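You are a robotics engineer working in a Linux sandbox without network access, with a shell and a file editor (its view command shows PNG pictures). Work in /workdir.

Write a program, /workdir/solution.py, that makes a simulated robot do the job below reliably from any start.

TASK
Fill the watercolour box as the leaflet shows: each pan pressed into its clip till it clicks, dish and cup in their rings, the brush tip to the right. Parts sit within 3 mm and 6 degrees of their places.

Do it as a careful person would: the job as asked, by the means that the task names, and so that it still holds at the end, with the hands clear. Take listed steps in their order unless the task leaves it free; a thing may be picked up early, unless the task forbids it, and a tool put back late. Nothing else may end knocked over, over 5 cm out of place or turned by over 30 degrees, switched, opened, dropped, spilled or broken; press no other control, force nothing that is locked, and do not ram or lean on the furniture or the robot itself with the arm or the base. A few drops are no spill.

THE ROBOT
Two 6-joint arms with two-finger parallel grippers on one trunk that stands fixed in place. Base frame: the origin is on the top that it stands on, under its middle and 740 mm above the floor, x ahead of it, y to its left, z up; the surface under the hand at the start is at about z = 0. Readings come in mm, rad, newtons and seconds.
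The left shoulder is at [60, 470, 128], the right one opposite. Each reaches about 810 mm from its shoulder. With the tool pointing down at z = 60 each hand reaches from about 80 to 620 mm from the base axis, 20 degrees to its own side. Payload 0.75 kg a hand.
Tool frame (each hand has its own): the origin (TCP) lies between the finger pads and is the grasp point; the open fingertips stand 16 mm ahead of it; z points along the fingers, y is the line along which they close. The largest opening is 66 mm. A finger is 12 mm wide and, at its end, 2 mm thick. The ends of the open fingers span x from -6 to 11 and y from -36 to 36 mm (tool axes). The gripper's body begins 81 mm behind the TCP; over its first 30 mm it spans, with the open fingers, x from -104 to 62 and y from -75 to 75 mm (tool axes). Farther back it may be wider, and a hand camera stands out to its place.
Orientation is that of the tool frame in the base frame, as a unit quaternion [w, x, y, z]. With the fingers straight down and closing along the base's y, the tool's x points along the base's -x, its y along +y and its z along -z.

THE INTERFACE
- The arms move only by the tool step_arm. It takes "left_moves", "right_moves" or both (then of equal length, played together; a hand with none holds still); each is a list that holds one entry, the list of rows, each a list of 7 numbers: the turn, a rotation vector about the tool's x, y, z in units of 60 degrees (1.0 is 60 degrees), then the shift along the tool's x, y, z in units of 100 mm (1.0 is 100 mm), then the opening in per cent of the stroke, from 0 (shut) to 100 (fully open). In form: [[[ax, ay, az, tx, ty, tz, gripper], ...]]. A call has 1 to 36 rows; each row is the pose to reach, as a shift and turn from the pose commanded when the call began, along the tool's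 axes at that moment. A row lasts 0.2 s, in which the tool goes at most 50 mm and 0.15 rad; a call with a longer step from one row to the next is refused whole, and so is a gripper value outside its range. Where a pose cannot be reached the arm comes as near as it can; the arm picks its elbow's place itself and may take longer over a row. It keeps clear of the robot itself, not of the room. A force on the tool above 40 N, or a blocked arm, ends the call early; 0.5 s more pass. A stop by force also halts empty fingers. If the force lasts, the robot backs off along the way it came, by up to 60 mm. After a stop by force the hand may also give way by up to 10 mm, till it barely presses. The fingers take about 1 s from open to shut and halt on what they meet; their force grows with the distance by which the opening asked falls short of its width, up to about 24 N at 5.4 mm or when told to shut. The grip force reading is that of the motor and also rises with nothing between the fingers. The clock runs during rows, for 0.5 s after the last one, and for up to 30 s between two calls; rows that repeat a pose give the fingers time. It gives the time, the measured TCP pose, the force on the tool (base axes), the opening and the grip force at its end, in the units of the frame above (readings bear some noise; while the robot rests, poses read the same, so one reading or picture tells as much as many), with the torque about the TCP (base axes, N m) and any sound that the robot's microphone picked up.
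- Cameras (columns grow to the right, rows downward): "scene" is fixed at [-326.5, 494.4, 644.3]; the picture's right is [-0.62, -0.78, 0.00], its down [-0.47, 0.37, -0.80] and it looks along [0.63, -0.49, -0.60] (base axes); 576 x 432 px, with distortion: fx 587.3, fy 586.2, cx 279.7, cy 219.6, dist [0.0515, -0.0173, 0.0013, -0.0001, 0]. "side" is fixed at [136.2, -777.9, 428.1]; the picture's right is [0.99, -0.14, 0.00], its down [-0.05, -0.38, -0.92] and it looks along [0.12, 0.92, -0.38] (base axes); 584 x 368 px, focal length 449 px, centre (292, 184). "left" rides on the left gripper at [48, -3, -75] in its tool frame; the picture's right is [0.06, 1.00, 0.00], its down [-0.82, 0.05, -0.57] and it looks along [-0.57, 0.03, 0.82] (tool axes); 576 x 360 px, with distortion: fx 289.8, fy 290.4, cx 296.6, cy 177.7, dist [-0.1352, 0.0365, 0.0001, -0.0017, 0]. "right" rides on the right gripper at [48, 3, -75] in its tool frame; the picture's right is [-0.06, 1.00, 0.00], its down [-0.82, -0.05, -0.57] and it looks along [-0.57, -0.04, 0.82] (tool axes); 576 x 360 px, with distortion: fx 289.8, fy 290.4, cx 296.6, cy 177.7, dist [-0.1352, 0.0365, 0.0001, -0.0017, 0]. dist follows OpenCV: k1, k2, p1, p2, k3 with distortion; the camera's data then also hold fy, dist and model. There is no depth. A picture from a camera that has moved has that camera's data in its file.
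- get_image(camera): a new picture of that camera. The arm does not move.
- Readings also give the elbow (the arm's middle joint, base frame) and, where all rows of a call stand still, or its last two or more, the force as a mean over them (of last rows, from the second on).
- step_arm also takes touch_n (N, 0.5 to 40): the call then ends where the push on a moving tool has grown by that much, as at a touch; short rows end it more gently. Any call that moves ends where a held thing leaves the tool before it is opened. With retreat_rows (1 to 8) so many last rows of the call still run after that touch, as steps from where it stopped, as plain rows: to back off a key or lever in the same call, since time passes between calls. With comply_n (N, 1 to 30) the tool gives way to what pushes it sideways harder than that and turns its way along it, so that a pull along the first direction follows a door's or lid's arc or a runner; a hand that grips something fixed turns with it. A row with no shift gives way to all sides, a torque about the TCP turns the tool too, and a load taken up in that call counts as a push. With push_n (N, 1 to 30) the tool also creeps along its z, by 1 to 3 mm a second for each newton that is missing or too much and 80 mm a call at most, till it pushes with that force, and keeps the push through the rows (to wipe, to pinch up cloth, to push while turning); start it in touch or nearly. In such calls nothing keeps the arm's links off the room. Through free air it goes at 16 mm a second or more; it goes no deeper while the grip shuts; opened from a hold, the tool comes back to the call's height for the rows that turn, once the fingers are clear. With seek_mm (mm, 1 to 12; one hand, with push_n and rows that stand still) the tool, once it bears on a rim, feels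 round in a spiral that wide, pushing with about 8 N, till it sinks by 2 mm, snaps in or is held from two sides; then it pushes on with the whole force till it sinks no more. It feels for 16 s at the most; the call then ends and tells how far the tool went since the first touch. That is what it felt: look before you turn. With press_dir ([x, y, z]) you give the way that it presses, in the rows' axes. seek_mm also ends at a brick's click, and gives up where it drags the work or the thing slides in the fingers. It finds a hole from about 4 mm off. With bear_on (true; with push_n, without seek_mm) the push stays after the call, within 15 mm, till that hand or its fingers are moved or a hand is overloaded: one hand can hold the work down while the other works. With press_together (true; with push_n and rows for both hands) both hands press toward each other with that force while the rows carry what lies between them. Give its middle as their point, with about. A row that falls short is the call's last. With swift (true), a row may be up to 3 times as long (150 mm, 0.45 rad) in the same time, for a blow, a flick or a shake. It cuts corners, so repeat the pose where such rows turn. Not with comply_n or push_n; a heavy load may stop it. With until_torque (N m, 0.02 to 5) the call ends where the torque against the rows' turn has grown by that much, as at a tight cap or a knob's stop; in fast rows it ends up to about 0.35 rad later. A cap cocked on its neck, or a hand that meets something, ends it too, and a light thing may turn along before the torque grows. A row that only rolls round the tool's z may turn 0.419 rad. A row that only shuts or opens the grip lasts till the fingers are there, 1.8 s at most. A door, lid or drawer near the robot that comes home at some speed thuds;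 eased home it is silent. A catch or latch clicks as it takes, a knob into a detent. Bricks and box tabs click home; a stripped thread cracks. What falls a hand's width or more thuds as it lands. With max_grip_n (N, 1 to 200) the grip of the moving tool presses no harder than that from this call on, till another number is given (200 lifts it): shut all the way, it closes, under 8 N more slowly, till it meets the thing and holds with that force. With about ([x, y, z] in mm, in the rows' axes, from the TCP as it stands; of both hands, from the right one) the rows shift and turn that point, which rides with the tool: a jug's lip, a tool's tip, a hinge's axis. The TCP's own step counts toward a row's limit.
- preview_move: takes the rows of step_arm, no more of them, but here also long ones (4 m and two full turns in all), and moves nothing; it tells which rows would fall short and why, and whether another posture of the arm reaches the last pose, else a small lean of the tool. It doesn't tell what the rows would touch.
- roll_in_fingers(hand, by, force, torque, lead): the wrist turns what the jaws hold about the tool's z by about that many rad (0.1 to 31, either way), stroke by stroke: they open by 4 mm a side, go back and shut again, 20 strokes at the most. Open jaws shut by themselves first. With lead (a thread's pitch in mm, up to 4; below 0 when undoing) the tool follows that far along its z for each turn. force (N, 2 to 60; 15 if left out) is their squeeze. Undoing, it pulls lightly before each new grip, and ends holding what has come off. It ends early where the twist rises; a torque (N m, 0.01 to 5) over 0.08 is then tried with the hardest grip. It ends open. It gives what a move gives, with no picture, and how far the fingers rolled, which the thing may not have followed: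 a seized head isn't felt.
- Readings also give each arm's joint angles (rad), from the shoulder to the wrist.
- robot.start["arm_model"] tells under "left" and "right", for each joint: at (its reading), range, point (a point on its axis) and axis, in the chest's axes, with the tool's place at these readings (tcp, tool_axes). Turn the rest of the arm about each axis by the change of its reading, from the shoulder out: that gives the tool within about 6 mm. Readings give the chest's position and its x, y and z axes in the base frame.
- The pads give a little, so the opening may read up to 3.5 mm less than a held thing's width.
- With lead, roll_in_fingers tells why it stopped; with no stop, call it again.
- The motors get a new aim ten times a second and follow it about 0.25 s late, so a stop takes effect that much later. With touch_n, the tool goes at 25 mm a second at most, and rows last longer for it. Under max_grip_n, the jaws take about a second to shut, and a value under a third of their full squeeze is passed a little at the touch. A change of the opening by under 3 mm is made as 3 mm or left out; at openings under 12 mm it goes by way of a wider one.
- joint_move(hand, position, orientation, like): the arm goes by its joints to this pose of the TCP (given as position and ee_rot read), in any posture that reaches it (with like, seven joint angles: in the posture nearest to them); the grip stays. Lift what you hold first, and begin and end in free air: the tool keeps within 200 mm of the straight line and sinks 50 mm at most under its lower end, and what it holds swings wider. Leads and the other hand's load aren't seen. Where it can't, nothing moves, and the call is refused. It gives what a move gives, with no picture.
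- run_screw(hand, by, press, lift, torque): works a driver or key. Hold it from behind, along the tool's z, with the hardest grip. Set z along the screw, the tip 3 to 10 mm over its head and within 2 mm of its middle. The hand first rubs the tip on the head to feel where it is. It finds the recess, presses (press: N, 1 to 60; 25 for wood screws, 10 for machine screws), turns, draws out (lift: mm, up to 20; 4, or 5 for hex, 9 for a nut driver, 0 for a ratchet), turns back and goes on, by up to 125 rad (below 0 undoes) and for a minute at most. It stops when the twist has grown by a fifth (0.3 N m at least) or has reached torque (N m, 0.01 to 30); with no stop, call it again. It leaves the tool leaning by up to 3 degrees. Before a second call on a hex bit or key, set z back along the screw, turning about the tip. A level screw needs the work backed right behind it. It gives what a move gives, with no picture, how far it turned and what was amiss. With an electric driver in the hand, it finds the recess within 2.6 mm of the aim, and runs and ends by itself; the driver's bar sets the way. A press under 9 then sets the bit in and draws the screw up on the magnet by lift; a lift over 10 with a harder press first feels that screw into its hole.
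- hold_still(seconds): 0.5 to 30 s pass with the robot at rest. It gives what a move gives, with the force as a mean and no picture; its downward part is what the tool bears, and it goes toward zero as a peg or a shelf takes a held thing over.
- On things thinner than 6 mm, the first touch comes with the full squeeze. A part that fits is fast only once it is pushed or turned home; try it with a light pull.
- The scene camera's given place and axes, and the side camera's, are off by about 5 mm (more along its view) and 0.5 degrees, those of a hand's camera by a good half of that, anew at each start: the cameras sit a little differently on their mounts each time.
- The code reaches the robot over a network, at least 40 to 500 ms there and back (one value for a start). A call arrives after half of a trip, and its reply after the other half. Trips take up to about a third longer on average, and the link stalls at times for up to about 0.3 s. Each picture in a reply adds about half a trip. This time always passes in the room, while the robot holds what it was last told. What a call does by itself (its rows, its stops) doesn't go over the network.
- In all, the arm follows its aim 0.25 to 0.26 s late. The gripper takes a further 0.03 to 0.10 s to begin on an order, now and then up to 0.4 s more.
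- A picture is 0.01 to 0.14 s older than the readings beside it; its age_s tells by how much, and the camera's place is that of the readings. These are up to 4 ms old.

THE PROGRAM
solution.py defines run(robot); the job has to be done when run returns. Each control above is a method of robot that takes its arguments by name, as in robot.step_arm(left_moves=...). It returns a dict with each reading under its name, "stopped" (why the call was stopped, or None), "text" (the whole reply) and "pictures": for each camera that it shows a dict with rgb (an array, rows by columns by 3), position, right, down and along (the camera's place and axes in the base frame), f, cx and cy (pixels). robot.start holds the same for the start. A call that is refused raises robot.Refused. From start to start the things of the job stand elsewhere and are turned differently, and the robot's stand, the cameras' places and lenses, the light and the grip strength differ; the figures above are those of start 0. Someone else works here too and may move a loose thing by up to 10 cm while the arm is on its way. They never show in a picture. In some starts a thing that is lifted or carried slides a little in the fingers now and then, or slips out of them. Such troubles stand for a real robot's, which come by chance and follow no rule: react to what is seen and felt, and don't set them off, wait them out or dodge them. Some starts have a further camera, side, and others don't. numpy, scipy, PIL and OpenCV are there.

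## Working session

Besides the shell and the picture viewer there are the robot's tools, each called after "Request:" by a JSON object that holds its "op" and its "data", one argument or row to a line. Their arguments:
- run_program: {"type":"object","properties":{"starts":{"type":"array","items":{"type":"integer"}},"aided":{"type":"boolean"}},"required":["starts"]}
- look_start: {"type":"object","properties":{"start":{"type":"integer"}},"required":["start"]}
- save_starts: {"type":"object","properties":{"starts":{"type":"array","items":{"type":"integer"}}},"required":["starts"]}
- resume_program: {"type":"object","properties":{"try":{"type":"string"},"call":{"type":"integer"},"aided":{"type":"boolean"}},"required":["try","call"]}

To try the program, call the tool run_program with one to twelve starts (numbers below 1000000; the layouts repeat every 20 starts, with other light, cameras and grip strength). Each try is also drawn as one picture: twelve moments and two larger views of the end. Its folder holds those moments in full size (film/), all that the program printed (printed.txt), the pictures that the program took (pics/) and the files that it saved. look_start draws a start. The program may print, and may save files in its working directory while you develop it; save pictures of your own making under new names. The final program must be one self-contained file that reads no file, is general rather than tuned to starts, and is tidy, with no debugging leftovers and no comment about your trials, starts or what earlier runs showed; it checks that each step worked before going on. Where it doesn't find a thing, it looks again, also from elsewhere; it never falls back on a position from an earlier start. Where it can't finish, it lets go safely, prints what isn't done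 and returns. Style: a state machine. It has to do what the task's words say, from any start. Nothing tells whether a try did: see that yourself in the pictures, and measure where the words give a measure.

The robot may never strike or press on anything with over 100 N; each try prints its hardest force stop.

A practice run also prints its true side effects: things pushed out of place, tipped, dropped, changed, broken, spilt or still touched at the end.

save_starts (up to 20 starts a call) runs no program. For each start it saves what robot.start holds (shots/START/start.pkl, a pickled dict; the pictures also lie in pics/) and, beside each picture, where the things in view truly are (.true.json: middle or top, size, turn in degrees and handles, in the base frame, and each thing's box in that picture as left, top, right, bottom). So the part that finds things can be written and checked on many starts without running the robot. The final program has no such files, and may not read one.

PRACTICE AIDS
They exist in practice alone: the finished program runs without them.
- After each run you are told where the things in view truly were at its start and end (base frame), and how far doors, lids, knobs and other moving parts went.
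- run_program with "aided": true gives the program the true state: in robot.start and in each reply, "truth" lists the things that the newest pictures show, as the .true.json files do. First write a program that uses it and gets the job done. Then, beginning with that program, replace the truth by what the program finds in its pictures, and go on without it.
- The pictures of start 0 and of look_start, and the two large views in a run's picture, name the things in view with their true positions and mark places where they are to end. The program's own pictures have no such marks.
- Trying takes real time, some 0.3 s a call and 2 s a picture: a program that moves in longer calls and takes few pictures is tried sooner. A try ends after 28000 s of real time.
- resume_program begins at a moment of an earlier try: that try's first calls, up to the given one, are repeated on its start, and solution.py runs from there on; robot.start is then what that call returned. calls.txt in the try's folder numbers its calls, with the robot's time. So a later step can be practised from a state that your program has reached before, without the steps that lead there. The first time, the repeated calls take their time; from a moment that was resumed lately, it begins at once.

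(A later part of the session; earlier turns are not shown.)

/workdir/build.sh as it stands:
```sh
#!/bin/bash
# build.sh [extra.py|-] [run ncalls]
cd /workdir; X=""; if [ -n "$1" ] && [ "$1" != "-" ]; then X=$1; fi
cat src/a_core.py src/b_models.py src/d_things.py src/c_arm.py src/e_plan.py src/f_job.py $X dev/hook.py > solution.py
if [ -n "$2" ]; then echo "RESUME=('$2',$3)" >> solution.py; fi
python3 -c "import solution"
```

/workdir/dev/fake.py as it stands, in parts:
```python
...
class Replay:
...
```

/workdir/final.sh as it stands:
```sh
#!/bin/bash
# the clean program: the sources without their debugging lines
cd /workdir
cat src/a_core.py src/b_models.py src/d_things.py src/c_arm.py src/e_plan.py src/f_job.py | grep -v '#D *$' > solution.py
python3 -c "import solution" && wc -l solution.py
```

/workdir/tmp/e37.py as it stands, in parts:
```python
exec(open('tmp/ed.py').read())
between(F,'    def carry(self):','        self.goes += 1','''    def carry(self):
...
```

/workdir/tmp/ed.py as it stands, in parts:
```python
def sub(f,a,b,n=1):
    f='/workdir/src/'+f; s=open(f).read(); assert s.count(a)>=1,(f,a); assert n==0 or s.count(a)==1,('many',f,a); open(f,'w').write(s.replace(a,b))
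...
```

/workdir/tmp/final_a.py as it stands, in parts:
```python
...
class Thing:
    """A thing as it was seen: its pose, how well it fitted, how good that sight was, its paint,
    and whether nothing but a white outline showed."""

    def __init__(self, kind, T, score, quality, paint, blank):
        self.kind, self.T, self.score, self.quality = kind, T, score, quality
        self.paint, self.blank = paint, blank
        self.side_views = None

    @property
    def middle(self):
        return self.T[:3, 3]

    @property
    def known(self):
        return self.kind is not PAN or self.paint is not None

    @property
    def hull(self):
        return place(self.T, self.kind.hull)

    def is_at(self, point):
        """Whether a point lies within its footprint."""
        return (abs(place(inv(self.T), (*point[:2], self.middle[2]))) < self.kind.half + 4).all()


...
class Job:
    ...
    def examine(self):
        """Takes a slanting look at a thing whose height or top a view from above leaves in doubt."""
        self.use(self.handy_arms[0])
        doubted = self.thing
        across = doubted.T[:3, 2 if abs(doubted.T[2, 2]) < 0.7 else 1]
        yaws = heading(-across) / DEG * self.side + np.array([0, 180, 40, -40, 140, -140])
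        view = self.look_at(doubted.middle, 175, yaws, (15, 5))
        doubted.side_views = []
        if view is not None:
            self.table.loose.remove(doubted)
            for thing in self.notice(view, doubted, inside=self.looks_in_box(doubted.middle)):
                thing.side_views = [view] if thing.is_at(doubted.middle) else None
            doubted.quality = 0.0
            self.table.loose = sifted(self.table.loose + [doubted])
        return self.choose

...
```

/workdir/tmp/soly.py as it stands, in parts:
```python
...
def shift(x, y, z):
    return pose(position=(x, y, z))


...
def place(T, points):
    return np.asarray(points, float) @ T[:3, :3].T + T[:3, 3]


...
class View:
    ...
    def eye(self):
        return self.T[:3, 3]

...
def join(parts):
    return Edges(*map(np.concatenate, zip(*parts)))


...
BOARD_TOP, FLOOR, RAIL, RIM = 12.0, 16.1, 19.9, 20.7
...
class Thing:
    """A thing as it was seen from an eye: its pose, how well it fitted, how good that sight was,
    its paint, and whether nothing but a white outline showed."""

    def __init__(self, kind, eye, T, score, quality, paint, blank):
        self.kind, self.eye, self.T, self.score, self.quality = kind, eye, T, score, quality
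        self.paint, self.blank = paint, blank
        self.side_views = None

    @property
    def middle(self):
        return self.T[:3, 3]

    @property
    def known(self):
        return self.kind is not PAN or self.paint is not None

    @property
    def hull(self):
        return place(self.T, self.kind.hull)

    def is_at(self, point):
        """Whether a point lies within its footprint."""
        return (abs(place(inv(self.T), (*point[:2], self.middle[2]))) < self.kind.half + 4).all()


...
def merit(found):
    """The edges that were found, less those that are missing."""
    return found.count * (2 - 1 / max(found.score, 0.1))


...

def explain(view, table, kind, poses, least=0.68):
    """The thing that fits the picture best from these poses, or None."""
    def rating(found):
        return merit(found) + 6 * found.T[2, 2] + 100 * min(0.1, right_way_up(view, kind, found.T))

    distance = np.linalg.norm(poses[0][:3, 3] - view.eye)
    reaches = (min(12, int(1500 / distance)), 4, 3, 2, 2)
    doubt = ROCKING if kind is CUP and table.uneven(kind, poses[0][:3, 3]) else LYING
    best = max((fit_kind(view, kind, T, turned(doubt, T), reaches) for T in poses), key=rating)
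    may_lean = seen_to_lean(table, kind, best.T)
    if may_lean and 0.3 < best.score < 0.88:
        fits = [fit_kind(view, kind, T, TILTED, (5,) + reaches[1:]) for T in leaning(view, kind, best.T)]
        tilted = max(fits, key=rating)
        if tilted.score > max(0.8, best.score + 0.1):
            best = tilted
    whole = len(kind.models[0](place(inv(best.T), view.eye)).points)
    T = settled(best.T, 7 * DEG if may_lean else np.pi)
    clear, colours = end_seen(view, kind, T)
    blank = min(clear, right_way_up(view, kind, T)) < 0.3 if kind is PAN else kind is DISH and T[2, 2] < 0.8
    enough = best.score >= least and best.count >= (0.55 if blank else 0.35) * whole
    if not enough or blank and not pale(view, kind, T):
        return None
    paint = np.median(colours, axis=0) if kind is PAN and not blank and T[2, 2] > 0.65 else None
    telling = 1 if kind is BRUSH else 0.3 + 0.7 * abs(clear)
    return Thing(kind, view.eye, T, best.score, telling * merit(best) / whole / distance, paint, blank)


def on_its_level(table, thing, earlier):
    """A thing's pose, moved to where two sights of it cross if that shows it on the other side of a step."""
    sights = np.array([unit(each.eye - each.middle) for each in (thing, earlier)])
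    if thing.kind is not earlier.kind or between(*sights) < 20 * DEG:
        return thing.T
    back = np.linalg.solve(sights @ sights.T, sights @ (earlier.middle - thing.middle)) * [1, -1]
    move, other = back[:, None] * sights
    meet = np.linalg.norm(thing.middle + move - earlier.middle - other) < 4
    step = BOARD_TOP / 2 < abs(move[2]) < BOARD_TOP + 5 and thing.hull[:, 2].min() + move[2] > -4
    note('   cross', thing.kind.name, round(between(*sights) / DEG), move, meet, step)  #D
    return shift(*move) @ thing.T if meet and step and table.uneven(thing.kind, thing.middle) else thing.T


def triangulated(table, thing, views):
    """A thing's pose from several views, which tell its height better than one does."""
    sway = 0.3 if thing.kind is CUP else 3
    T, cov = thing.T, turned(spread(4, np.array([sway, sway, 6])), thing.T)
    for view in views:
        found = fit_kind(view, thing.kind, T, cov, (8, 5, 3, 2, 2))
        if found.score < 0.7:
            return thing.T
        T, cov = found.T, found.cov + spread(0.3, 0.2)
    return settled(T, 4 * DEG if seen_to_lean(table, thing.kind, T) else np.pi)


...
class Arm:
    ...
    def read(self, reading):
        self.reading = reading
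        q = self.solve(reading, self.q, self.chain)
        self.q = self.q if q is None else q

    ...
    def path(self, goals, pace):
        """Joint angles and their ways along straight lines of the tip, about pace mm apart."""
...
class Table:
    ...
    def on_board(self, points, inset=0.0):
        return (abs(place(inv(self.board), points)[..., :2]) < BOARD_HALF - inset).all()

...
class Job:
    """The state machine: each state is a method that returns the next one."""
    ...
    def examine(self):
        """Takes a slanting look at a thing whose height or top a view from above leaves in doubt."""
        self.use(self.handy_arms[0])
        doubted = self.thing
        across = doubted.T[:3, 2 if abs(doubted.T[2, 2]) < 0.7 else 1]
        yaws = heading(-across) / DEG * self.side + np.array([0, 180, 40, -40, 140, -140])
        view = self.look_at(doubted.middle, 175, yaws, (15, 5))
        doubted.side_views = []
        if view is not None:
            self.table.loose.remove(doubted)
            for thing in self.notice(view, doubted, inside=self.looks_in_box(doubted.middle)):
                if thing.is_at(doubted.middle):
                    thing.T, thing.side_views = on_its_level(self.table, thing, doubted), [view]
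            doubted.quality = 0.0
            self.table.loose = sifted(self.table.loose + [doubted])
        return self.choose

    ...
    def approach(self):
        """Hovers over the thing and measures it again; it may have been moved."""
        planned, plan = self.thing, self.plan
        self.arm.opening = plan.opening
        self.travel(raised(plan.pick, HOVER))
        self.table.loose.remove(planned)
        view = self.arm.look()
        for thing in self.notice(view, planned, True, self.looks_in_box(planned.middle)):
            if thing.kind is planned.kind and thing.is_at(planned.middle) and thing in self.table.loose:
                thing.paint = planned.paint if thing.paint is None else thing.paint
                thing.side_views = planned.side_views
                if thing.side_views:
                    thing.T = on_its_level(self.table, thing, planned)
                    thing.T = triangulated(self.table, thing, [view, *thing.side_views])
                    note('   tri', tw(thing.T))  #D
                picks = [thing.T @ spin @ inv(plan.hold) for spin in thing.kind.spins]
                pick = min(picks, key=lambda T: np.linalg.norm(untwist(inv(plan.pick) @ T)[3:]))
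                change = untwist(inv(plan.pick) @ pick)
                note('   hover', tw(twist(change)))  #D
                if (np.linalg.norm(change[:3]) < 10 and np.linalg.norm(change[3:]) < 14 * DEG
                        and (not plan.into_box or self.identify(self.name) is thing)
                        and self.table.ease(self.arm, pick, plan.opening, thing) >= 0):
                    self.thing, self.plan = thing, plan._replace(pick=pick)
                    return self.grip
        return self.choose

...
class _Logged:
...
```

```bash
cd /workdir && cp src/f_job.py tmp/f_cross.py && python3 - <<'EOF'
exec(open('tmp/ed.py').read())
sub(D,'''    """A thing as it was seen from an eye: its pose, how well it fitted, how good that sight was,
    its paint, and whether nothing but a white outline showed."""

    def __init__(self, kind, eye, T, score, quality, paint, blank):
        self.kind, self.eye, self.T, self.score, self.quality = kind, eye, T, score, quality
''','''    """A thing as it was seen: its pose, how well it fitted, how good that sight was, its paint,
    and whether nothing but a white outline showed."""

    def __init__(self, kind, T, score, quality, paint, blank):
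        self.kind, self.T, self.score, self.quality = kind, T, score, quality
''')
s=open('src/d_things.py').read()
a=s.index('def on_its_level'); b=s.index('def triangulated'); s=s[:a]+s[b:]
open('src/d_things.py','w').write(s)
sub(D,"    return Thing(kind, view.eye, T, best.score, telling * merit(best) / whole / distance, paint, blank)",
      "    quality = telling * merit(best) / whole / distance\n    return Thing(kind, out_of_board(view, table, kind, T), best.score, quality, paint, blank)")
sub(D,'''def explain(view, table, kind, poses, least=0.68):
''','''def out_of_board(view, table, kind, T):
    """A thing that lies flat and seems to be sunk into the board is on top of it, nearer to the eye."""
    sight, sunk = view.eye - T[:3, 3], BOARD_TOP - place(T, kind.hull)[:, 2].min()
    flat = abs(T[2, :3]).max() > 0.999
    if flat and sunk > BOARD_TOP / 2 and table.on_board(T[:3, 3], 10 - min(kind.half[:2])):
        return shift(*sight * sunk / sight[2]) @ T
    return T


def explain(view, table, kind, poses, least=0.68):
''')
sub(F,'''                if thing.is_at(doubted.middle):
                    thing.T, thing.side_views = on_its_level(self.table, thing, doubted), [view]
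''','''                thing.side_views = [view] if thing.is_at(doubted.middle) else None
''')
sub(F,'''                    thing.T = on_its_level(self.table, thing, planned)
''','')
EOF
cat src/a_core.py src/b_models.py src/d_things.py src/c_arm.py src/e_plan.py src/f_job.py | grep -v '#D *$' | diff tmp/final_a.py - 
cat src/a_core.py src/b_models.py src/d_things.py src/c_arm.py src/e_plan.py src/f_job.py dev/hook.py > tmp/soly.py && cat > tmp/c3.py <<'EOF'
import sys; sys.path[:0]=['.','dev','tmp']
import numpy as np, soly as S
from fake import Replay
run=sys.argv[1]; out=[]
R=Replay(run); S._STATE['replay']=True; S.CAP=10**6
J=S.Job(S._Logged(R)); f=S.out_of_board
def hook(view,table,kind,T0):
    T=f(view,table,kind,T0)
    if T is not T0:
        tr=min(S._STATE['truth'],key=lambda o:np.linalg.norm(np.array(o['centre'])-T[:3,3])); g=np.array(tr['centre'])
        out.append(f"{run} {len(S._LOG)} {kind.name} up {T[2,2]:.0f} | {tr['name'][-8:]} tilt {tr['tilt']} before {(T0[:3,3]-g).round()} after {(T[:3,3]-g).round()} eye z {view.eye[2]:.0f}")
    return T
S.out_of_board=hook
try: J.run()
except BaseException as e: out.append(f'{run} stopped: {str(e)[:60]} of {len(R.log)}')
open(f'tmp/cross_{run}.txt','w').write('\n'.join(out)+'\n')
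EOF
export OMP_NUM_THREADS=1 OPENBLAS_NUM_THREADS=1; rm -f tmp/cross_*; ls -d runs/024_* runs/021_* | xargs -n1 basename | xargs -P2 -n1 python3 tmp/c3.py >/dev/null 2>&1; cat tmp/cross_* | wc -l
```

```text
741a742,750
> def out_of_board(view, table, kind, T):
>     """A thing that lies flat and seems to be sunk into the board is on top of it, nearer to the eye."""
>     sight, sunk = view.eye - T[:3, 3], BOARD_TOP - place(T, kind.hull)[:, 2].min()
>     flat = abs(T[2, :3]).max() > 0.999
>     if flat and sunk > BOARD_TOP / 2 and table.on_board(T[:3, 3], 10 - min(kind.half[:2])):
>         return shift(*sight * sunk / sight[2]) @ T
>     return T
> 
> 
766c775,776
<     return Thing(kind, T, best.score, telling * merit(best) / whole / distance, paint, blank)
---
>     quality = telling * merit(best) / whole / distance
>     return Thing(kind, out_of_board(view, table, kind, T), best.score, quality, paint, blank)
1669c1679,1680
<         """Looks over the arm's side of the table, and further while something is missing."""
---
>         """Looks over the arm's side of the table, and further while something is missing;
>         if it is nowhere else, what was passed over gets another look."""
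1690a1702,1703
>         if self.missing(kinds):
>             self.passed_over = []
Still running in the background as job /tmp/bash_jobs.1000/aa7857602159 (pid 12329).
```

```bash
cd /workdir && cat tmp/cross_* | sed 's/_start/ /' | cut -c1-130
```

```text
021 20 stopped: diverged at 347: get_image vs step_arm of 364
021 22 stopped: diverged at 328: get_image vs step_arm of 344
021 23 stopped: diverged at 361: get_image vs step_arm of 377
021 24 stopped: diverged at 353: get_image vs step_arm of 370
021 26 stopped: diverged at 340: get_image vs step_arm of 356
021 29 stopped: diverged at 404: get_image vs step_arm of 444
021 31 stopped: diverged at 331: get_image vs step_arm of 347
021 32 stopped: diverged at 334: get_image vs step_arm of 350
021 34 stopped: diverged at 359: get_image vs step_arm of 375
021 36 stopped: diverged at 369: get_image vs step_arm of 390
021 39 stopped: diverged at 368: get_image vs step_arm of 387
021 55 stopped: diverged at 373: get_image vs step_arm of 389
024 101 28 cup up -0 | ater cup tilt 0 before [  9.  -9. -13.] after [-0. -3. -0.] eye z 287
024 101 28 cup up 1 | ater cup tilt 0 before [ -1.  -9. -12.] after [-1. -3.  0.] eye z 288
024 101 stopped: diverged at 314: step_arm vs get_image of 387
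```

```bash
cd /workdir && cp -r src src_old9 && ./build.sh && echo built
```

```text
built
```

Request:
{"op": "run_program", "data": {
  "starts": [41,61,101],
  "aided": true
}}

```text
start 41: the program ran to its end; ended at 605 s after 361 calls; force stops 0; side effects: none; picture: runs/025_start41/film.png
truly, at the start (base frame, mm): porcelain mixing dish middle [426.0, -227.0, 20.0], turned -167.0 degrees; copper water cup middle [356.0, -386.0, 29.0], turned 4.0 degrees; pocket brush middle [226.0, -296.0, 23.0], turned -90.0 degrees; paint pan middle [355.0, 185.0, 18.0], turned -169.0 degrees; paint pan middle [222.0, 220.0, 18.0], turned -30.0 degrees; paint pan middle [436.0, 79.0, 18.0], turned -140.0 degrees; paint pan middle [235.0, 109.0, 18.0], turned -85.0 degrees; paint pan middle [425.0, 277.0, 18.0], turned 33.0 degrees; paint pan middle [456.0, 185.0, 18.0], turned 109.0 degrees; paint pan middle [235.0, 265.0, 18.0], turned -95.0 degrees; paint pan middle [305.0, 213.0, 18.0], turned -93.0 degrees; paint pan middle [235.0, 161.0, 18.0], turned -92.0 degrees; paint pan middle [323.0, 115.0, 18.0], turned -117.0 degrees; enamel paint box middle [295.0, -40.0, 20.0], turned -90.0 degrees; watercolour ware board middle [320.0, -40.0, 12.0], turned -90.0 degrees; watercolour box leaflet middle [603.0, -78.0, 133.0], turned -93.0 degrees
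truly, at the end (base frame, mm): porcelain mixing dish middle [337.0, -111.0, 24.0], turned -88.0 degrees; copper water cup middle [277.0, -111.0, 33.0], turned -173.0 degrees; pocket brush middle [241.0, -19.0, 27.0], turned -90.0 degrees; paint pan middle [340.0, 44.0, 22.0], turned -90.0 degrees; paint pan middle [340.0, 18.0, 22.0], turned 90.0 degrees; paint pan middle [340.0, -8.0, 22.0], turned 90.0 degrees; paint pan middle [340.0, -34.0, 22.0], turned 90.0 degrees; paint pan middle [340.0, -60.0, 22.0], turned 90.0 degrees; paint pan middle [284.0, 44.0, 22.0], turned -90.0 degrees; paint pan middle [284.0, 18.0, 22.0], turned -90.0 degrees; paint pan middle [284.0, -8.0, 22.0], turned -90.0 degrees; paint pan middle [284.0, -34.0, 22.0], turned 90.0 degrees; paint pan middle [284.0, -60.0, 22.0], turned -90.0 degrees; enamel paint box middle [296.0, -38.0, 20.0], turned -90.0 degrees; watercolour ware board middle [320.0, -40.0, 12.0], turned -90.0 degrees
The box is filled.

start 61: the program ran to its end; ended at 756 s after 381 calls; force stops 0; side effects: none; picture: runs/025_start61/film.png
truly, at the start (base frame, mm): porcelain mixing dish middle [426.0, -227.0, 20.0], turned -167.0 degrees; copper water cup middle [356.0, -386.0, 29.0], turned 4.0 degrees; pocket brush middle [225.0, -297.0, 23.0], turned -90.0 degrees; paint pan middle [355.0, 185.0, 18.0], turned -169.0 degrees; paint pan middle [222.0, 220.0, 18.0], turned -30.0 degrees; paint pan middle [436.0, 79.0, 18.0], turned -140.0 degrees; paint pan middle [235.0, 109.0, 18.0], turned -85.0 degrees; paint pan middle [425.0, 277.0, 18.0], turned 33.0 degrees; paint pan middle [456.0, 185.0, 18.0], turned 109.0 degrees; paint pan middle [235.0, 265.0, 18.0], turned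 -95.0 degrees; paint pan middle [305.0, 213.0, 18.0], turned -93.0 degrees; paint pan middle [235.0, 161.0, 18.0], turned -92.0 degrees; paint pan middle [323.0, 115.0, 18.0], turned -117.0 degrees; enamel paint box middle [295.0, -40.0, 20.0], turned -90.0 degrees; watercolour ware board middle [320.0, -40.0, 12.0], turned -90.0 degrees; watercolour box leaflet middle [603.0, -79.0, 133.0], turned -93.0 degrees
truly, at the end (base frame, mm): porcelain mixing dish middle [338.0, -109.0, 24.0], turned -148.0 degrees; copper water cup middle [277.0, -110.0, 33.0], turned 180.0 degrees; pocket brush middle [240.0, -18.0, 27.0], turned -89.0 degrees; paint pan middle [338.0, 45.0, 22.0], turned -90.0 degrees; paint pan middle [338.0, 19.0, 22.0], turned 90.0 degrees; paint pan middle [339.0, -7.0, 22.0], turned 90.0 degrees; paint pan middle [339.0, -33.0, 22.0], turned 91.0 degrees; paint pan middle [339.0, -59.0, 22.0], turned 90.0 degrees; paint pan middle [282.0, 45.0, 22.0], turned -90.0 degrees; paint pan middle [282.0, 19.0, 22.0], turned -90.0 degrees; paint pan middle [283.0, -7.0, 22.0], turned -90.0 degrees; paint pan middle [283.0, -33.0, 22.0], turned -89.0 degrees; paint pan middle [283.0, -59.0, 22.0], turned -89.0 degrees; enamel paint box middle [295.0, -37.0, 20.0], turned -89.0 degrees; watercolour ware board middle [320.0, -40.0, 12.0], turned -90.0 degrees
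The box is filled.

start 101: the program ran to its end; ended at 743 s after 381 calls; force stops 0; side effects: none; picture: runs/025_start101/film.png
truly, at the start (base frame, mm): porcelain mixing dish middle [426.0, -227.0, 20.0], turned -167.0 degrees; copper water cup middle [356.0, -386.0, 29.0], turned 4.0 degrees; pocket brush middle [226.0, -296.0, 23.0], turned -90.0 degrees; paint pan middle [355.0, 185.0, 18.0], turned -169.0 degrees; paint pan middle [222.0, 220.0, 18.0], turned -30.0 degrees; paint pan middle [436.0, 79.0, 18.0], turned -140.0 degrees; paint pan middle [235.0, 109.0, 18.0], turned -85.0 degrees; paint pan middle [425.0, 277.0, 18.0], turned 33.0 degrees; paint pan middle [456.0, 185.0, 18.0], turned 109.0 degrees; paint pan middle [235.0, 265.0, 18.0], turned -95.0 degrees; paint pan middle [305.0, 213.0, 18.0], turned -93.0 degrees; paint pan middle [235.0, 161.0, 18.0], turned -92.0 degrees; paint pan middle [323.0, 115.0, 18.0], turned -117.0 degrees; enamel paint box middle [295.0, -40.0, 20.0], turned -90.0 degrees; watercolour ware board middle [320.0, -40.0, 12.0], turned -90.0 degrees; watercolour box leaflet middle [603.0, -78.0, 133.0], turned -93.0 degrees
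truly, at the end (base frame, mm): porcelain mixing dish middle [333.0, -112.0, 24.0], turned -88.0 degrees; copper water cup middle [274.0, -113.0, 33.0], turned -169.0 degrees; pocket brush middle [236.0, -20.0, 27.0], turned -89.0 degrees; paint pan middle [334.0, 42.0, 22.0], turned -90.0 degrees; paint pan middle [334.0, 16.0, 22.0], turned 90.0 degrees; paint pan middle [335.0, -10.0, 22.0], turned 90.0 degrees; paint pan middle [335.0, -36.0, 22.0], turned 90.0 degrees; paint pan middle [335.0, -62.0, 22.0], turned 91.0 degrees; paint pan middle [278.0, 42.0, 22.0], turned -89.0 degrees; paint pan middle [278.0, 16.0, 22.0], turned -90.0 degrees; paint pan middle [279.0, -10.0, 22.0], turned -90.0 degrees; paint pan middle [279.0, -36.0, 22.0], turned 90.0 degrees; paint pan middle [279.0, -62.0, 22.0], turned -90.0 degrees; enamel paint box middle [291.0, -40.0, 20.0], turned -90.0 degrees; watercolour ware board middle [320.0, -40.0, 12.0], turned -90.0 degrees
The box is filled.
```

```bash
cd /workdir && ./final.sh && cp solution.py tmp/final_b.py && for r in 025_start41 025_start61 025_start101; do echo $r; grep -E "saw cup|tri |hover|== (grip|set_down|insert|examine) cup|TROUBLE" runs/$r/dbg.txt | awk '/cup/{p=1} p' | awk '{n=substr($1,2)+0; if(n>280) print}' | sed -E 's/ t=[0-9.]+\]/]/; s/ +/ /g' | cut -c1-70 | grep -A7 "examine cup" | head -9; done
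```

```text
1938 solution.py
025_start41
[289] == examine cup
[292] saw cup [ 358.68 -386.51 27.44 0. -0. 83.38] 0.98 None
[294] saw cup [ 358.16 -383.49 27.85 -0. 0. 83.34] 0.87 None
[294] tri [ 357.35 -385.29 29.17 0. 0. 83.44]
[294] hover [-0.79 1.69 -1.67 -0.01 0. -0.06]
[294] == grip cup
[298] == set_down cup
[306] saw cup [ 323.62 -295.01 28.93 0. -0. 138.64] 0.96 None
025_start61
[302] == examine cup
[305] saw cup [ 356.58 -385.64 29.79 0. -0. 77.49] 0.88 None
[307] saw cup [ 359.2 -383.67 28.97 0. 0. 110.99] 0.86 None
[307] tri [ 358.29 -384.97 28.36 -0. -0. 111.03]
[307] hover [-0.9 -1.5 1.52 -0.31 -0. -3.53]
[307] == grip cup
[311] == set_down cup
[319] saw cup [ 324.11 -292.86 28.9 0. -0. 133.76] 0.93 None
025_start101
[303] == examine cup
[306] saw cup [ 354.3 -386.48 28.74 0. -0. 66.55] 0.97 None
[308] saw cup [ 355.46 -384.09 28.03 -0. 0. 66.59] 0.81 None
[308] tri [ 354.26 -385.59 29.29 0. 0. 66.66]
[308] hover [-0.84 0.39 -0.48 -0.01 -0. -0.11]
[308] == grip cup
[312] == set_down cup
[320] saw cup [ 318.58 -291.86 28.74 0. -0. 48.15] 0.87 None
```

Request:
{"op": "run_program", "data": {
  "starts": [121,110,111,112,113,114,115,116,117,118,119],
  "aided": false
}}

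```text
start 121: the program ran to its end; ended at 652 s after 426 calls; force stops 0; side effects: none; picture: runs/026_start121/film.png
truly, at the start (base frame, mm): porcelain mixing dish middle [426.0, -227.0, 20.0], turned -167.0 degrees; copper water cup middle [356.0, -386.0, 29.0], turned 4.0 degrees; pocket brush middle [225.0, -297.0, 23.0], turned -90.0 degrees; paint pan middle [355.0, 185.0, 18.0], turned -169.0 degrees; paint pan middle [222.0, 220.0, 18.0], turned -30.0 degrees; paint pan middle [436.0, 79.0, 18.0], turned -140.0 degrees; paint pan middle [235.0, 109.0, 18.0], turned -85.0 degrees; paint pan middle [425.0, 277.0, 18.0], turned 33.0 degrees; paint pan middle [456.0, 185.0, 18.0], turned 109.0 degrees; paint pan middle [235.0, 265.0, 18.0], turned -95.0 degrees; paint pan middle [305.0, 213.0, 18.0], turned -93.0 degrees; paint pan middle [235.0, 161.0, 18.0], turned -92.0 degrees; paint pan middle [323.0, 115.0, 18.0], turned -117.0 degrees; enamel paint box middle [295.0, -40.0, 20.0], turned -90.0 degrees; watercolour ware board middle [320.0, -40.0, 12.0], turned -90.0 degrees; watercolour box leaflet middle [603.0, -79.0, 133.0], turned -93.0 degrees
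truly, at the end (base frame, mm): porcelain mixing dish middle [330.0, -117.0, 24.0], turned -161.0 degrees; copper water cup middle [271.0, -117.0, 33.0], turned 179.0 degrees; pocket brush middle [234.0, -24.0, 27.0], turned -90.0 degrees; paint pan middle [333.0, 38.0, 22.0], turned -90.0 degrees; paint pan middle [333.0, 12.0, 22.0], turned 90.0 degrees; paint pan middle [333.0, -14.0, 22.0], turned 90.0 degrees; paint pan middle [333.0, -40.0, 22.0], turned 90.0 degrees; paint pan middle [333.0, -66.0, 22.0], turned 90.0 degrees; paint pan middle [277.0, 38.0, 22.0], turned -90.0 degrees; paint pan middle [277.0, 12.0, 22.0], turned -90.0 degrees; paint pan middle [277.0, -14.0, 22.0], turned -90.0 degrees; paint pan middle [277.0, -40.0, 22.0], turned 90.0 degrees; paint pan middle [277.0, -66.0, 22.0], turned -90.0 degrees; enamel paint box middle [289.0, -44.0, 20.0], turned -90.0 degrees; watercolour ware board middle [320.0, -40.0, 12.0], turned -90.0 degrees
brush: it is not seated yet
The box is filled.

start 110: the program ran to its end; ended at 685 s after 382 calls; force stops 0; side effects: none; picture: runs/026_start110/film.png
truly, at the start (base frame, mm): porcelain mixing dish middle [430.0, -239.0, 20.0], turned 55.0 degrees; copper water cup middle [329.0, -299.0, 29.0], turned -136.0 degrees; pocket brush middle [225.0, -297.0, 23.0], turned -90.0 degrees; paint pan middle [305.0, 161.0, 18.0], turned -86.0 degrees; paint pan middle [235.0, 213.0, 18.0], turned -88.0 degrees; paint pan middle [375.0, 109.0, 18.0], turned -95.0 degrees; paint pan middle [129.0, 109.0, 6.0], turned 46.0 degrees; paint pan middle [326.0, 287.0, 18.0], turned 7.0 degrees; paint pan middle [375.0, 161.0, 18.0], turned -91.0 degrees; paint pan middle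 [129.0, 240.0, 6.0], turned -170.0 degrees; paint pan middle [305.0, 213.0, 18.0], turned -93.0 degrees; paint pan middle [156.0, 194.0, 6.0], turned 119.0 degrees; paint pan middle [254.0, 111.0, 18.0], turned 75.0 degrees; enamel paint box middle [295.0, -40.0, 20.0], turned -90.0 degrees; watercolour ware board middle [320.0, -40.0, 12.0], turned -90.0 degrees; watercolour box leaflet middle [581.0, -56.0, 133.0], turned -90.0 degrees
truly, at the end (base frame, mm): porcelain mixing dish middle [337.0, -117.0, 24.0], turned 129.0 degrees; copper water cup middle [278.0, -117.0, 33.0], turned -129.0 degrees; pocket brush middle [240.0, -25.0, 27.0], turned -89.0 degrees; paint pan middle [338.0, 38.0, 22.0], turned -89.0 degrees; paint pan middle [338.0, 12.0, 22.0], turned -89.0 degrees; paint pan middle [339.0, -14.0, 22.0], turned -89.0 degrees; paint pan middle [339.0, -40.0, 22.0], turned 91.0 degrees; paint pan middle [339.0, -66.0, 22.0], turned 91.0 degrees; paint pan middle [282.0, 38.0, 22.0], turned -89.0 degrees; paint pan middle [282.0, 12.0, 22.0], turned -89.0 degrees; paint pan middle [283.0, -14.0, 22.0], turned -89.0 degrees; paint pan middle [283.0, -40.0, 22.0], turned -90.0 degrees; paint pan middle [283.0, -66.0, 22.0], turned 91.0 degrees; enamel paint box middle [295.0, -44.0, 20.0], turned -89.0 degrees; watercolour ware board middle [320.0, -40.0, 12.0], turned -90.0 degrees
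The box is filled.

start 111: the program ran to its end; ended at 592 s after 371 calls; force stops 0; side effects: none; picture: runs/026_start111/film.png
truly, at the start (base frame, mm): porcelain mixing dish middle [360.0, -237.0, 20.0], turned -128.0 degrees; copper water cup middle [411.0, -342.0, 29.0], turned -164.0 degrees; pocket brush middle [226.0, -296.0, 23.0], turned -90.0 degrees; paint pan middle [305.0, 161.0, 18.0], turned -86.0 degrees; paint pan middle [238.0, 228.0, 18.0], turned 79.0 degrees; paint pan middle [408.0, 2.0, 18.0], turned 34.0 degrees; paint pan middle [210.0, 114.0, 18.0], turned -132.0 degrees; paint pan middle [336.0, 256.0, 18.0], turned 42.0 degrees; paint pan middle [455.0, 143.0, 18.0], turned 27.0 degrees; paint pan middle [235.0, 265.0, 18.0], turned -95.0 degrees; paint pan middle [305.0, 213.0, 18.0], turned -93.0 degrees; paint pan middle [235.0, 161.0, 18.0], turned -92.0 degrees; paint pan middle [321.0, 96.0, 18.0], turned 116.0 degrees; enamel paint box middle [295.0, -40.0, 20.0], turned -90.0 degrees; watercolour ware board middle [320.0, -40.0, 12.0], turned -90.0 degrees; watercolour box leaflet middle [590.0, -38.0, 133.0], turned -88.0 degrees
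truly, at the end (base frame, mm): porcelain mixing dish middle [333.0, -112.0, 24.0], turned -123.0 degrees; copper water cup middle [273.0, -113.0, 33.0], turned -161.0 degrees; pocket brush middle [233.0, -22.0, 27.0], turned -89.0 degrees; paint pan middle [332.0, 43.0, 22.0], turned -88.0 degrees; paint pan middle [332.0, 17.0, 22.0], turned 91.0 degrees; paint pan middle [333.0, -9.0, 22.0], turned -89.0 degrees; paint pan middle [333.0, -35.0, 22.0], turned -89.0 degrees; paint pan middle [334.0, -61.0, 22.0], turned 92.0 degrees; paint pan middle [276.0, 42.0, 22.0], turned -89.0 degrees; paint pan middle [276.0, 16.0, 22.0], turned -89.0 degrees; paint pan middle [276.0, -10.0, 22.0], turned -89.0 degrees; paint pan middle [277.0, -36.0, 22.0], turned -89.0 degrees; paint pan middle [278.0, -62.0, 22.0], turned -89.0 degrees; enamel paint box middle [289.0, -40.0, 20.0], turned -89.0 degrees; watercolour ware board middle [320.0, -40.0, 12.0], turned -90.0 degrees
The box is filled.

start 112: the program ran to its end; ended at 715 s after 378 calls; force stops 0; side effects: none; picture: runs/026_start112/film.png
truly, at the start (base frame, mm): porcelain mixing dish middle [365.0, -151.0, 20.0], turned -176.0 degrees; copper water cup middle [271.0, -328.0, 29.0], turned -5.0 degrees; pocket brush middle [175.0, -247.0, 23.0], turned -90.0 degrees; paint pan middle [255.0, 211.0, 18.0], turned -86.0 degrees; paint pan middle [185.0, 263.0, 18.0], turned -88.0 degrees; paint pan middle [365.0, 46.0, 18.0], turned 48.0 degrees; paint pan middle [185.0, 159.0, 18.0], turned -85.0 degrees; paint pan middle [323.0, 278.0, 18.0], turned 35.0 degrees; paint pan middle [364.0, 181.0, 18.0], turned -10.0 degrees; paint pan middle [185.0, 315.0, 18.0], turned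 -95.0 degrees; paint pan middle [262.0, 247.0, 18.0], turned -94.0 degrees; paint pan middle [185.0, 211.0, 18.0], turned -92.0 degrees; paint pan middle [255.0, 159.0, 18.0], turned -90.0 degrees; enamel paint box middle [245.0, 10.0, 20.0], turned -90.0 degrees; watercolour ware board middle [270.0, 10.0, 12.0], turned -90.0 degrees; watercolour box leaflet middle [536.0, -20.0, 133.0], turned -89.0 degrees
truly, at the end (base frame, mm): porcelain mixing dish middle [287.0, -63.0, 24.0], turned -175.0 degrees; copper water cup middle [226.0, -63.0, 33.0], turned 14.0 degrees; pocket brush middle [190.0, 31.0, 27.0], turned -90.0 degrees; paint pan middle [288.0, 93.0, 22.0], turned -90.0 degrees; paint pan middle [288.0, 67.0, 22.0], turned -90.0 degrees; paint pan middle [288.0, 41.0, 22.0], turned 90.0 degrees; paint pan middle [288.0, 15.0, 22.0], turned 90.0 degrees; paint pan middle [288.0, -11.0, 22.0], turned 90.0 degrees; paint pan middle [232.0, 93.0, 22.0], turned -90.0 degrees; paint pan middle [232.0, 67.0, 22.0], turned 90.0 degrees; paint pan middle [232.0, 41.0, 22.0], turned -90.0 degrees; paint pan middle [232.0, 15.0, 22.0], turned -90.0 degrees; paint pan middle [232.0, -11.0, 22.0], turned -90.0 degrees
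The box is filled.

start 113: the program ran to its end; ended at 721 s after 376 calls; force stops 0; side effects: none; picture: runs/026_start113/film.png
truly, at the start (base frame, mm): porcelain mixing dish middle [430.0, -157.0, 20.0], turned 144.0 degrees; copper water cup middle [347.0, -279.0, 29.0], turned 106.0 degrees; pocket brush middle [226.0, -296.0, 23.0], turned -90.0 degrees; paint pan middle [305.0, 161.0, 18.0], turned -86.0 degrees; paint pan middle [126.0, 207.0, 6.0], turned -141.0 degrees; paint pan middle [366.0, 114.0, 18.0], turned 96.0 degrees; paint pan middle [153.0, 50.0, 10.0], turned 48.0 degrees; paint pan middle [375.0, 265.0, 18.0], turned -94.0 degrees; paint pan middle [375.0, 161.0, 18.0], turned -91.0 degrees; paint pan middle [174.0, 290.0, 14.0], turned -53.0 degrees; paint pan middle [292.0, 207.0, 18.0], turned -43.0 degrees; paint pan middle [189.0, 154.0, 18.0], turned 8.0 degrees; paint pan middle [275.0, 109.0, 18.0], turned -120.0 degrees; enamel paint box middle [295.0, -40.0, 20.0], turned -90.0 degrees; watercolour ware board middle [320.0, -40.0, 12.0], turned -90.0 degrees; watercolour box leaflet middle [587.0, -92.0, 133.0], turned -92.0 degrees
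truly, at the end (base frame, mm): porcelain mixing dish middle [338.0, -112.0, 24.0], turned 60.0 degrees; copper water cup middle [278.0, -111.0, 33.0], turned 112.0 degrees; pocket brush middle [241.0, -20.0, 27.0], turned -90.0 degrees; paint pan middle [340.0, 43.0, 22.0], turned -90.0 degrees; paint pan middle [340.0, 17.0, 22.0], turned -90.0 degrees; paint pan middle [340.0, -9.0, 22.0], turned 90.0 degrees; paint pan middle [340.0, -35.0, 22.0], turned 90.0 degrees; paint pan middle [340.0, -61.0, 22.0], turned -90.0 degrees; paint pan middle [284.0, 43.0, 22.0], turned -90.0 degrees; paint pan middle [284.0, 17.0, 22.0], turned 89.0 degrees; paint pan middle [284.0, -9.0, 22.0], turned 90.0 degrees; paint pan middle [284.0, -35.0, 22.0], turned 90.0 degrees; paint pan middle [284.0, -61.0, 22.0], turned -90.0 degrees; enamel paint box middle [296.0, -39.0, 20.0], turned -90.0 degrees; watercolour ware board middle [320.0, -40.0, 12.0], turned -90.0 degrees
The box is filled.

start 114: the program ran to its end; ended at 581 s after 377 calls; force stops 0; side effects: none; picture: runs/026_start114/film.png
truly, at the start (base frame, mm): porcelain mixing dish middle [388.0, -241.0, 20.0], turned -89.0 degrees; copper water cup middle [356.0, -433.0, 16.0], turned 4.0 degrees; pocket brush middle [176.0, -296.0, 23.0], turned -90.0 degrees; paint pan middle [226.0, 151.0, 18.0], turned 178.0 degrees; paint pan middle [185.0, 213.0, 18.0], turned -88.0 degrees; paint pan middle [380.0, 136.0, 18.0], turned 18.0 degrees; paint pan middle [185.0, 109.0, 18.0], turned -85.0 degrees; paint pan middle [311.0, 229.0, 18.0], turned -164.0 degrees; paint pan middle [325.0, 161.0, 18.0], turned -91.0 degrees; paint pan middle [107.0, 252.0, 6.0], turned -161.0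 degrees; paint pan middle [255.0, 213.0, 18.0], turned -93.0 degrees; paint pan middle [170.0, 155.0, 18.0], turned -147.0 degrees; paint pan middle [296.0, 92.0, 18.0], turned -89.0 degrees; watercolour ware board middle [270.0, -40.0, 12.0], turned -90.0 degrees; enamel paint box middle [245.0, -40.0, 20.0], turned -90.0 degrees; watercolour box leaflet middle [556.0, -74.0, 133.0], turned -90.0 degrees
truly, at the end (base frame, mm): porcelain mixing dish middle [285.0, -113.0, 24.0], turned -76.0 degrees; copper water cup middle [225.0, -114.0, 33.0], turned 98.0 degrees; pocket brush middle [188.0, -21.0, 27.0], turned -90.0 degrees; paint pan middle [287.0, 41.0, 22.0], turned 90.0 degrees; paint pan middle [287.0, 15.0, 22.0], turned 90.0 degrees; paint pan middle [287.0, -11.0, 22.0], turned -90.0 degrees; paint pan middle [287.0, -37.0, 22.0], turned 90.0 degrees; paint pan middle [287.0, -63.0, 22.0], turned -90.0 degrees; paint pan middle [231.0, 41.0, 22.0], turned -90.0 degrees; paint pan middle [231.0, 15.0, 22.0], turned -90.0 degrees; paint pan middle [231.0, -11.0, 22.0], turned -90.0 degrees; paint pan middle [231.0, -37.0, 22.0], turned -89.0 degrees; paint pan middle [231.0, -63.0, 22.0], turned -90.0 degrees; enamel paint box middle [243.0, -41.0, 20.0], turned -90.0 degrees; watercolour ware board middle [270.0, -40.0, 12.0], turned -90.0 degrees
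cup: the right arm was stopped: stopped in row 7 (right hand): the held thing left the tool; the commanded pose is now the measured one
The box is filled.

start 115: the program ran to its end; ended at 680 s after 363 calls; force stops 0; side effects: none; picture: runs/026_start115/film.png
truly, at the start (base frame, mm): porcelain mixing dish middle [441.0, -184.0, 20.0], turned -117.0 degrees; copper water cup middle [434.0, -328.0, 29.0], turned 111.0 degrees; pocket brush middle [225.0, -297.0, 23.0], turned -90.0 degrees; paint pan middle [287.0, 177.0, 18.0], turned 93.0 degrees; paint pan middle [202.0, 223.0, 18.0], turned 3.0 degrees; paint pan middle [375.0, 109.0, 18.0], turned -95.0 degrees; paint pan middle [235.0, 109.0, 18.0], turned -85.0 degrees; paint pan middle [339.0, 338.0, 10.0], turned 92.0 degrees; paint pan middle [438.0, 168.0, 18.0], turned 18.0 degrees; paint pan middle [225.0, 335.0, 6.0], turned -172.0 degrees; paint pan middle [288.0, 243.0, 18.0], turned 37.0 degrees; paint pan middle [235.0, 161.0, 18.0], turned -92.0 degrees; paint pan middle [305.0, 109.0, 18.0], turned -90.0 degrees; enamel paint box middle [295.0, -40.0, 20.0], turned -90.0 degrees; watercolour ware board middle [320.0, -40.0, 12.0], turned -90.0 degrees; watercolour box leaflet middle [604.0, -22.0, 133.0], turned -89.0 degrees
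truly, at the end (base frame, mm): porcelain mixing dish middle [334.0, -111.0, 24.0], turned -115.0 degrees; copper water cup middle [274.0, -113.0, 33.0], turned 118.0 degrees; pocket brush middle [236.0, -22.0, 27.0], turned -89.0 degrees; paint pan middle [333.0, 43.0, 22.0], turned 91.0 degrees; paint pan middle [334.0, 17.0, 22.0], turned 91.0 degrees; paint pan middle [334.0, -9.0, 22.0], turned -89.0 degrees; paint pan middle [335.0, -35.0, 22.0], turned 92.0 degrees; paint pan middle [335.0, -61.0, 22.0], turned -89.0 degrees; paint pan middle [277.0, 42.0, 22.0], turned -89.0 degrees; paint pan middle [278.0, 16.0, 22.0], turned -89.0 degrees; paint pan middle [278.0, -10.0, 22.0], turned 91.0 degrees; paint pan middle [279.0, -36.0, 22.0], turned -89.0 degrees; paint pan middle [279.0, -62.0, 22.0], turned -89.0 degrees; enamel paint box middle [291.0, -40.0, 20.0], turned -89.0 degrees; watercolour ware board middle [320.0, -40.0, 12.0], turned -90.0 degrees
The box is filled.

start 116: the program ran to its end; ended at 623 s after 377 calls; force stops 0; side effects: none; picture: runs/026_start116/film.png
truly, at the start (base frame, mm): porcelain mixing dish middle [354.0, -248.0, 20.0], turned 119.0 degrees; copper water cup middle [444.0, -291.0, 29.0], turned -119.0 degrees; pocket brush middle [225.0, -297.0, 23.0], turned -90.0 degrees; paint pan middle [305.0, 161.0, 18.0], turned -86.0 degrees; paint pan middle [190.0, 198.0, 18.0], turned -5.0 degrees; paint pan middle [341.0, 112.0, 18.0], turned 6.0 degrees; paint pan middle [140.0, 73.0, 6.0], turned 40.0 degrees; paint pan middle [348.0, 253.0, 18.0], turned 171.0 degrees; paint pan middle [379.0, 177.0, 18.0], turned -155.0 degrees; paint pan middle [160.0, 248.0, 6.0], turned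 -130.0 degrees; paint pan middle [256.0, 214.0, 18.0], turned 35.0 degrees; paint pan middle [184.0, 148.0, 18.0], turned -152.0 degrees; paint pan middle [255.0, 130.0, 18.0], turned 51.0 degrees; enamel paint box middle [295.0, -40.0, 20.0], turned -90.0 degrees; watercolour ware board middle [320.0, -40.0, 12.0], turned -90.0 degrees; watercolour box leaflet middle [606.0, -103.0, 133.0], turned -91.0 degrees
truly, at the end (base frame, mm): porcelain mixing dish middle [340.0, -120.0, 24.0], turned 113.0 degrees; copper water cup middle [280.0, -120.0, 33.0], turned -117.0 degrees; pocket brush middle [244.0, -28.0, 27.0], turned -91.0 degrees; paint pan middle [344.0, 35.0, 22.0], turned -91.0 degrees; paint pan middle [344.0, 9.0, 22.0], turned -90.0 degrees; paint pan middle [343.0, -17.0, 22.0], turned 90.0 degrees; paint pan middle [343.0, -43.0, 22.0], turned 89.0 degrees; paint pan middle [343.0, -69.0, 22.0], turned -91.0 degrees; paint pan middle [288.0, 35.0, 22.0], turned -90.0 degrees; paint pan middle [288.0, 9.0, 22.0], turned -91.0 degrees; paint pan middle [288.0, -17.0, 22.0], turned 89.0 degrees; paint pan middle [287.0, -43.0, 22.0], turned -91.0 degrees; paint pan middle [287.0, -69.0, 22.0], turned 89.0 degrees; enamel paint box middle [299.0, -47.0, 20.0], turned -91.0 degrees; watercolour ware board middle [320.0, -40.0, 12.0], turned -90.0 degrees
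The box is filled.

start 117: the program ran to its end; ended at 731 s after 417 calls; force stops 0; side effects: none; picture: runs/026_start117/film.png
truly, at the start (base frame, mm): porcelain mixing dish middle [347.0, -188.0, 20.0], turned 38.0 degrees; copper water cup middle [272.0, -228.0, 29.0], turned -66.0 degrees; pocket brush middle [175.0, -247.0, 23.0], turned -90.0 degrees; paint pan middle [323.0, 219.0, 18.0], turned -135.0 degrees; paint pan middle [185.0, 263.0, 18.0], turned -88.0 degrees; paint pan middle [424.0, 184.0, 6.0], turned -175.0 degrees; paint pan middle [185.0, 159.0, 18.0], turned -85.0 degrees; paint pan middle [360.0, 374.0, 12.0], turned -133.0 degrees; paint pan middle [372.0, 205.0, 18.0], turned 56.0 degrees; paint pan middle [111.0, 288.0, 6.0], turned 46.0 degrees; paint pan middle [235.0, 258.0, 18.0], turned 90.0 degrees; paint pan middle [180.0, 222.0, 18.0], turned 132.0 degrees; paint pan middle [255.0, 159.0, 18.0], turned -90.0 degrees
truly, at the end (base frame, mm): porcelain mixing dish middle [288.0, -61.0, 24.0], turned 42.0 degrees; copper water cup middle [228.0, -62.0, 33.0], turned -71.0 degrees; pocket brush middle [190.0, 29.0, 27.0], turned -90.0 degrees; paint pan middle [289.0, 93.0, 22.0], turned -90.0 degrees; paint pan middle [289.0, 67.0, 22.0], turned -90.0 degrees; paint pan middle [290.0, 41.0, 22.0], turned 91.0 degrees; paint pan middle [290.0, 15.0, 22.0], turned 90.0 degrees; paint pan middle [290.0, -11.0, 22.0], turned -90.0 degrees; paint pan middle [233.0, 93.0, 22.0], turned 90.0 degrees; paint pan middle [233.0, 67.0, 22.0], turned -90.0 degrees; paint pan middle [234.0, 41.0, 22.0], turned 90.0 degrees; paint pan middle [234.0, 15.0, 22.0], turned 90.0 degrees; paint pan middle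 [234.0, -11.0, 22.0], turned 90.0 degrees
The box is filled.

start 118: the program ran to its end; ended at 705 s after 383 calls; force stops 0; side effects: none; picture: runs/026_start118/film.png
truly, at the start (base frame, mm): porcelain mixing dish middle [384.0, -244.0, 20.0], turned 51.0 degrees; copper water cup middle [390.0, -317.0, 29.0], turned 73.0 degrees; pocket brush middle [225.0, -297.0, 23.0], turned -90.0 degrees; paint pan middle [283.0, 187.0, 18.0], turned -103.0 degrees; paint pan middle [181.0, 218.0, 18.0], turned -118.0 degrees; paint pan middle [404.0, 58.0, 18.0], turned -72.0 degrees; paint pan middle [161.0, 118.0, 6.0], turned -75.0 degrees; paint pan middle [397.0, 262.0, 18.0], turned -27.0 degrees; paint pan middle [399.0, 171.0, 18.0], turned -119.0 degrees; paint pan middle [255.0, 327.0, 11.0], turned 38.0 degrees; paint pan middle [331.0, 216.0, 18.0], turned -179.0 degrees; paint pan middle [191.0, 174.0, 18.0], turned -124.0 degrees; paint pan middle [277.0, 99.0, 18.0], turned 96.0 degrees; enamel paint box middle [295.0, -40.0, 20.0], turned -90.0 degrees; watercolour ware board middle [320.0, -40.0, 12.0], turned -90.0 degrees; watercolour box leaflet middle [596.0, -70.0, 133.0], turned -92.0 degrees
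truly, at the end (base frame, mm): porcelain mixing dish middle [335.0, -106.0, 24.0], turned 55.0 degrees; copper water cup middle [275.0, -106.0, 33.0], turned 71.0 degrees; pocket brush middle [237.0, -16.0, 27.0], turned -89.0 degrees; paint pan middle [336.0, 49.0, 22.0], turned -89.0 degrees; paint pan middle [336.0, 23.0, 22.0], turned -90.0 degrees; paint pan middle [336.0, -3.0, 22.0], turned -89.0 degrees; paint pan middle [336.0, -29.0, 22.0], turned 91.0 degrees; paint pan middle [337.0, -55.0, 22.0], turned 91.0 degrees; paint pan middle [280.0, 48.0, 22.0], turned -89.0 degrees; paint pan middle [280.0, 22.0, 22.0], turned -89.0 degrees; paint pan middle [280.0, -4.0, 22.0], turned 91.0 degrees; paint pan middle [280.0, -30.0, 22.0], turned -89.0 degrees; paint pan middle [281.0, -56.0, 22.0], turned 91.0 degrees; enamel paint box middle [292.0, -34.0, 20.0], turned -89.0 degrees; watercolour ware board middle [320.0, -40.0, 12.0], turned -90.0 degrees
The box is filled.

start 119: the program ran to its end; ended at 552 s after 356 calls; force stops 0; side effects: none; picture: runs/026_start119/film.png
truly, at the start (base frame, mm): porcelain mixing dish middle [447.0, -248.0, 20.0], turned -82.0 degrees; copper water cup middle [369.0, -348.0, 29.0], turned -74.0 degrees; pocket brush middle [225.0, -297.0, 23.0], turned -90.0 degrees; paint pan middle [305.0, 161.0, 18.0], turned -86.0 degrees; paint pan middle [143.0, 177.0, 6.0], turned -9.0 degrees; paint pan middle [401.0, 108.0, 18.0], turned 140.0 degrees; paint pan middle [155.0, 69.0, 6.0], turned 46.0 degrees; paint pan middle [343.0, 284.0, 18.0], turned -37.0 degrees; paint pan middle [375.0, 161.0, 18.0], turned -91.0 degrees; paint pan middle [228.0, 277.0, 18.0], turned 155.0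 degrees; paint pan middle [256.0, 203.0, 18.0], turned -174.0 degrees; paint pan middle [235.0, 136.0, 18.0], turned -23.0 degrees; paint pan middle [305.0, 109.0, 18.0], turned -90.0 degrees; enamel paint box middle [295.0, -40.0, 20.0], turned -90.0 degrees; watercolour ware board middle [320.0, -40.0, 12.0], turned -90.0 degrees; watercolour box leaflet middle [600.0, -27.0, 133.0], turned -87.0 degrees
truly, at the end (base frame, mm): porcelain mixing dish middle [336.0, -111.0, 24.0], turned -88.0 degrees; copper water cup middle [276.0, -110.0, 33.0], turned -71.0 degrees; pocket brush middle [238.0, -18.0, 27.0], turned -90.0 degrees; paint pan middle [336.0, 45.0, 22.0], turned -90.0 degrees; paint pan middle [336.0, 19.0, 22.0], turned -89.0 degrees; paint pan middle [337.0, -7.0, 22.0], turned -89.0 degrees; paint pan middle [337.0, -33.0, 22.0], turned 91.0 degrees; paint pan middle [337.0, -59.0, 22.0], turned 91.0 degrees; paint pan middle [280.0, 45.0, 22.0], turned -89.0 degrees; paint pan middle [280.0, 19.0, 22.0], turned -90.0 degrees; paint pan middle [281.0, -7.0, 22.0], turned -90.0 degrees; paint pan middle [281.0, -33.0, 22.0], turned -89.0 degrees; paint pan middle [281.0, -59.0, 22.0], turned -89.0 degrees; enamel paint box middle [293.0, -37.0, 20.0], turned -90.0 degrees; watercolour ware board middle [320.0, -40.0, 12.0], turned -90.0 degrees
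The box is filled.
```

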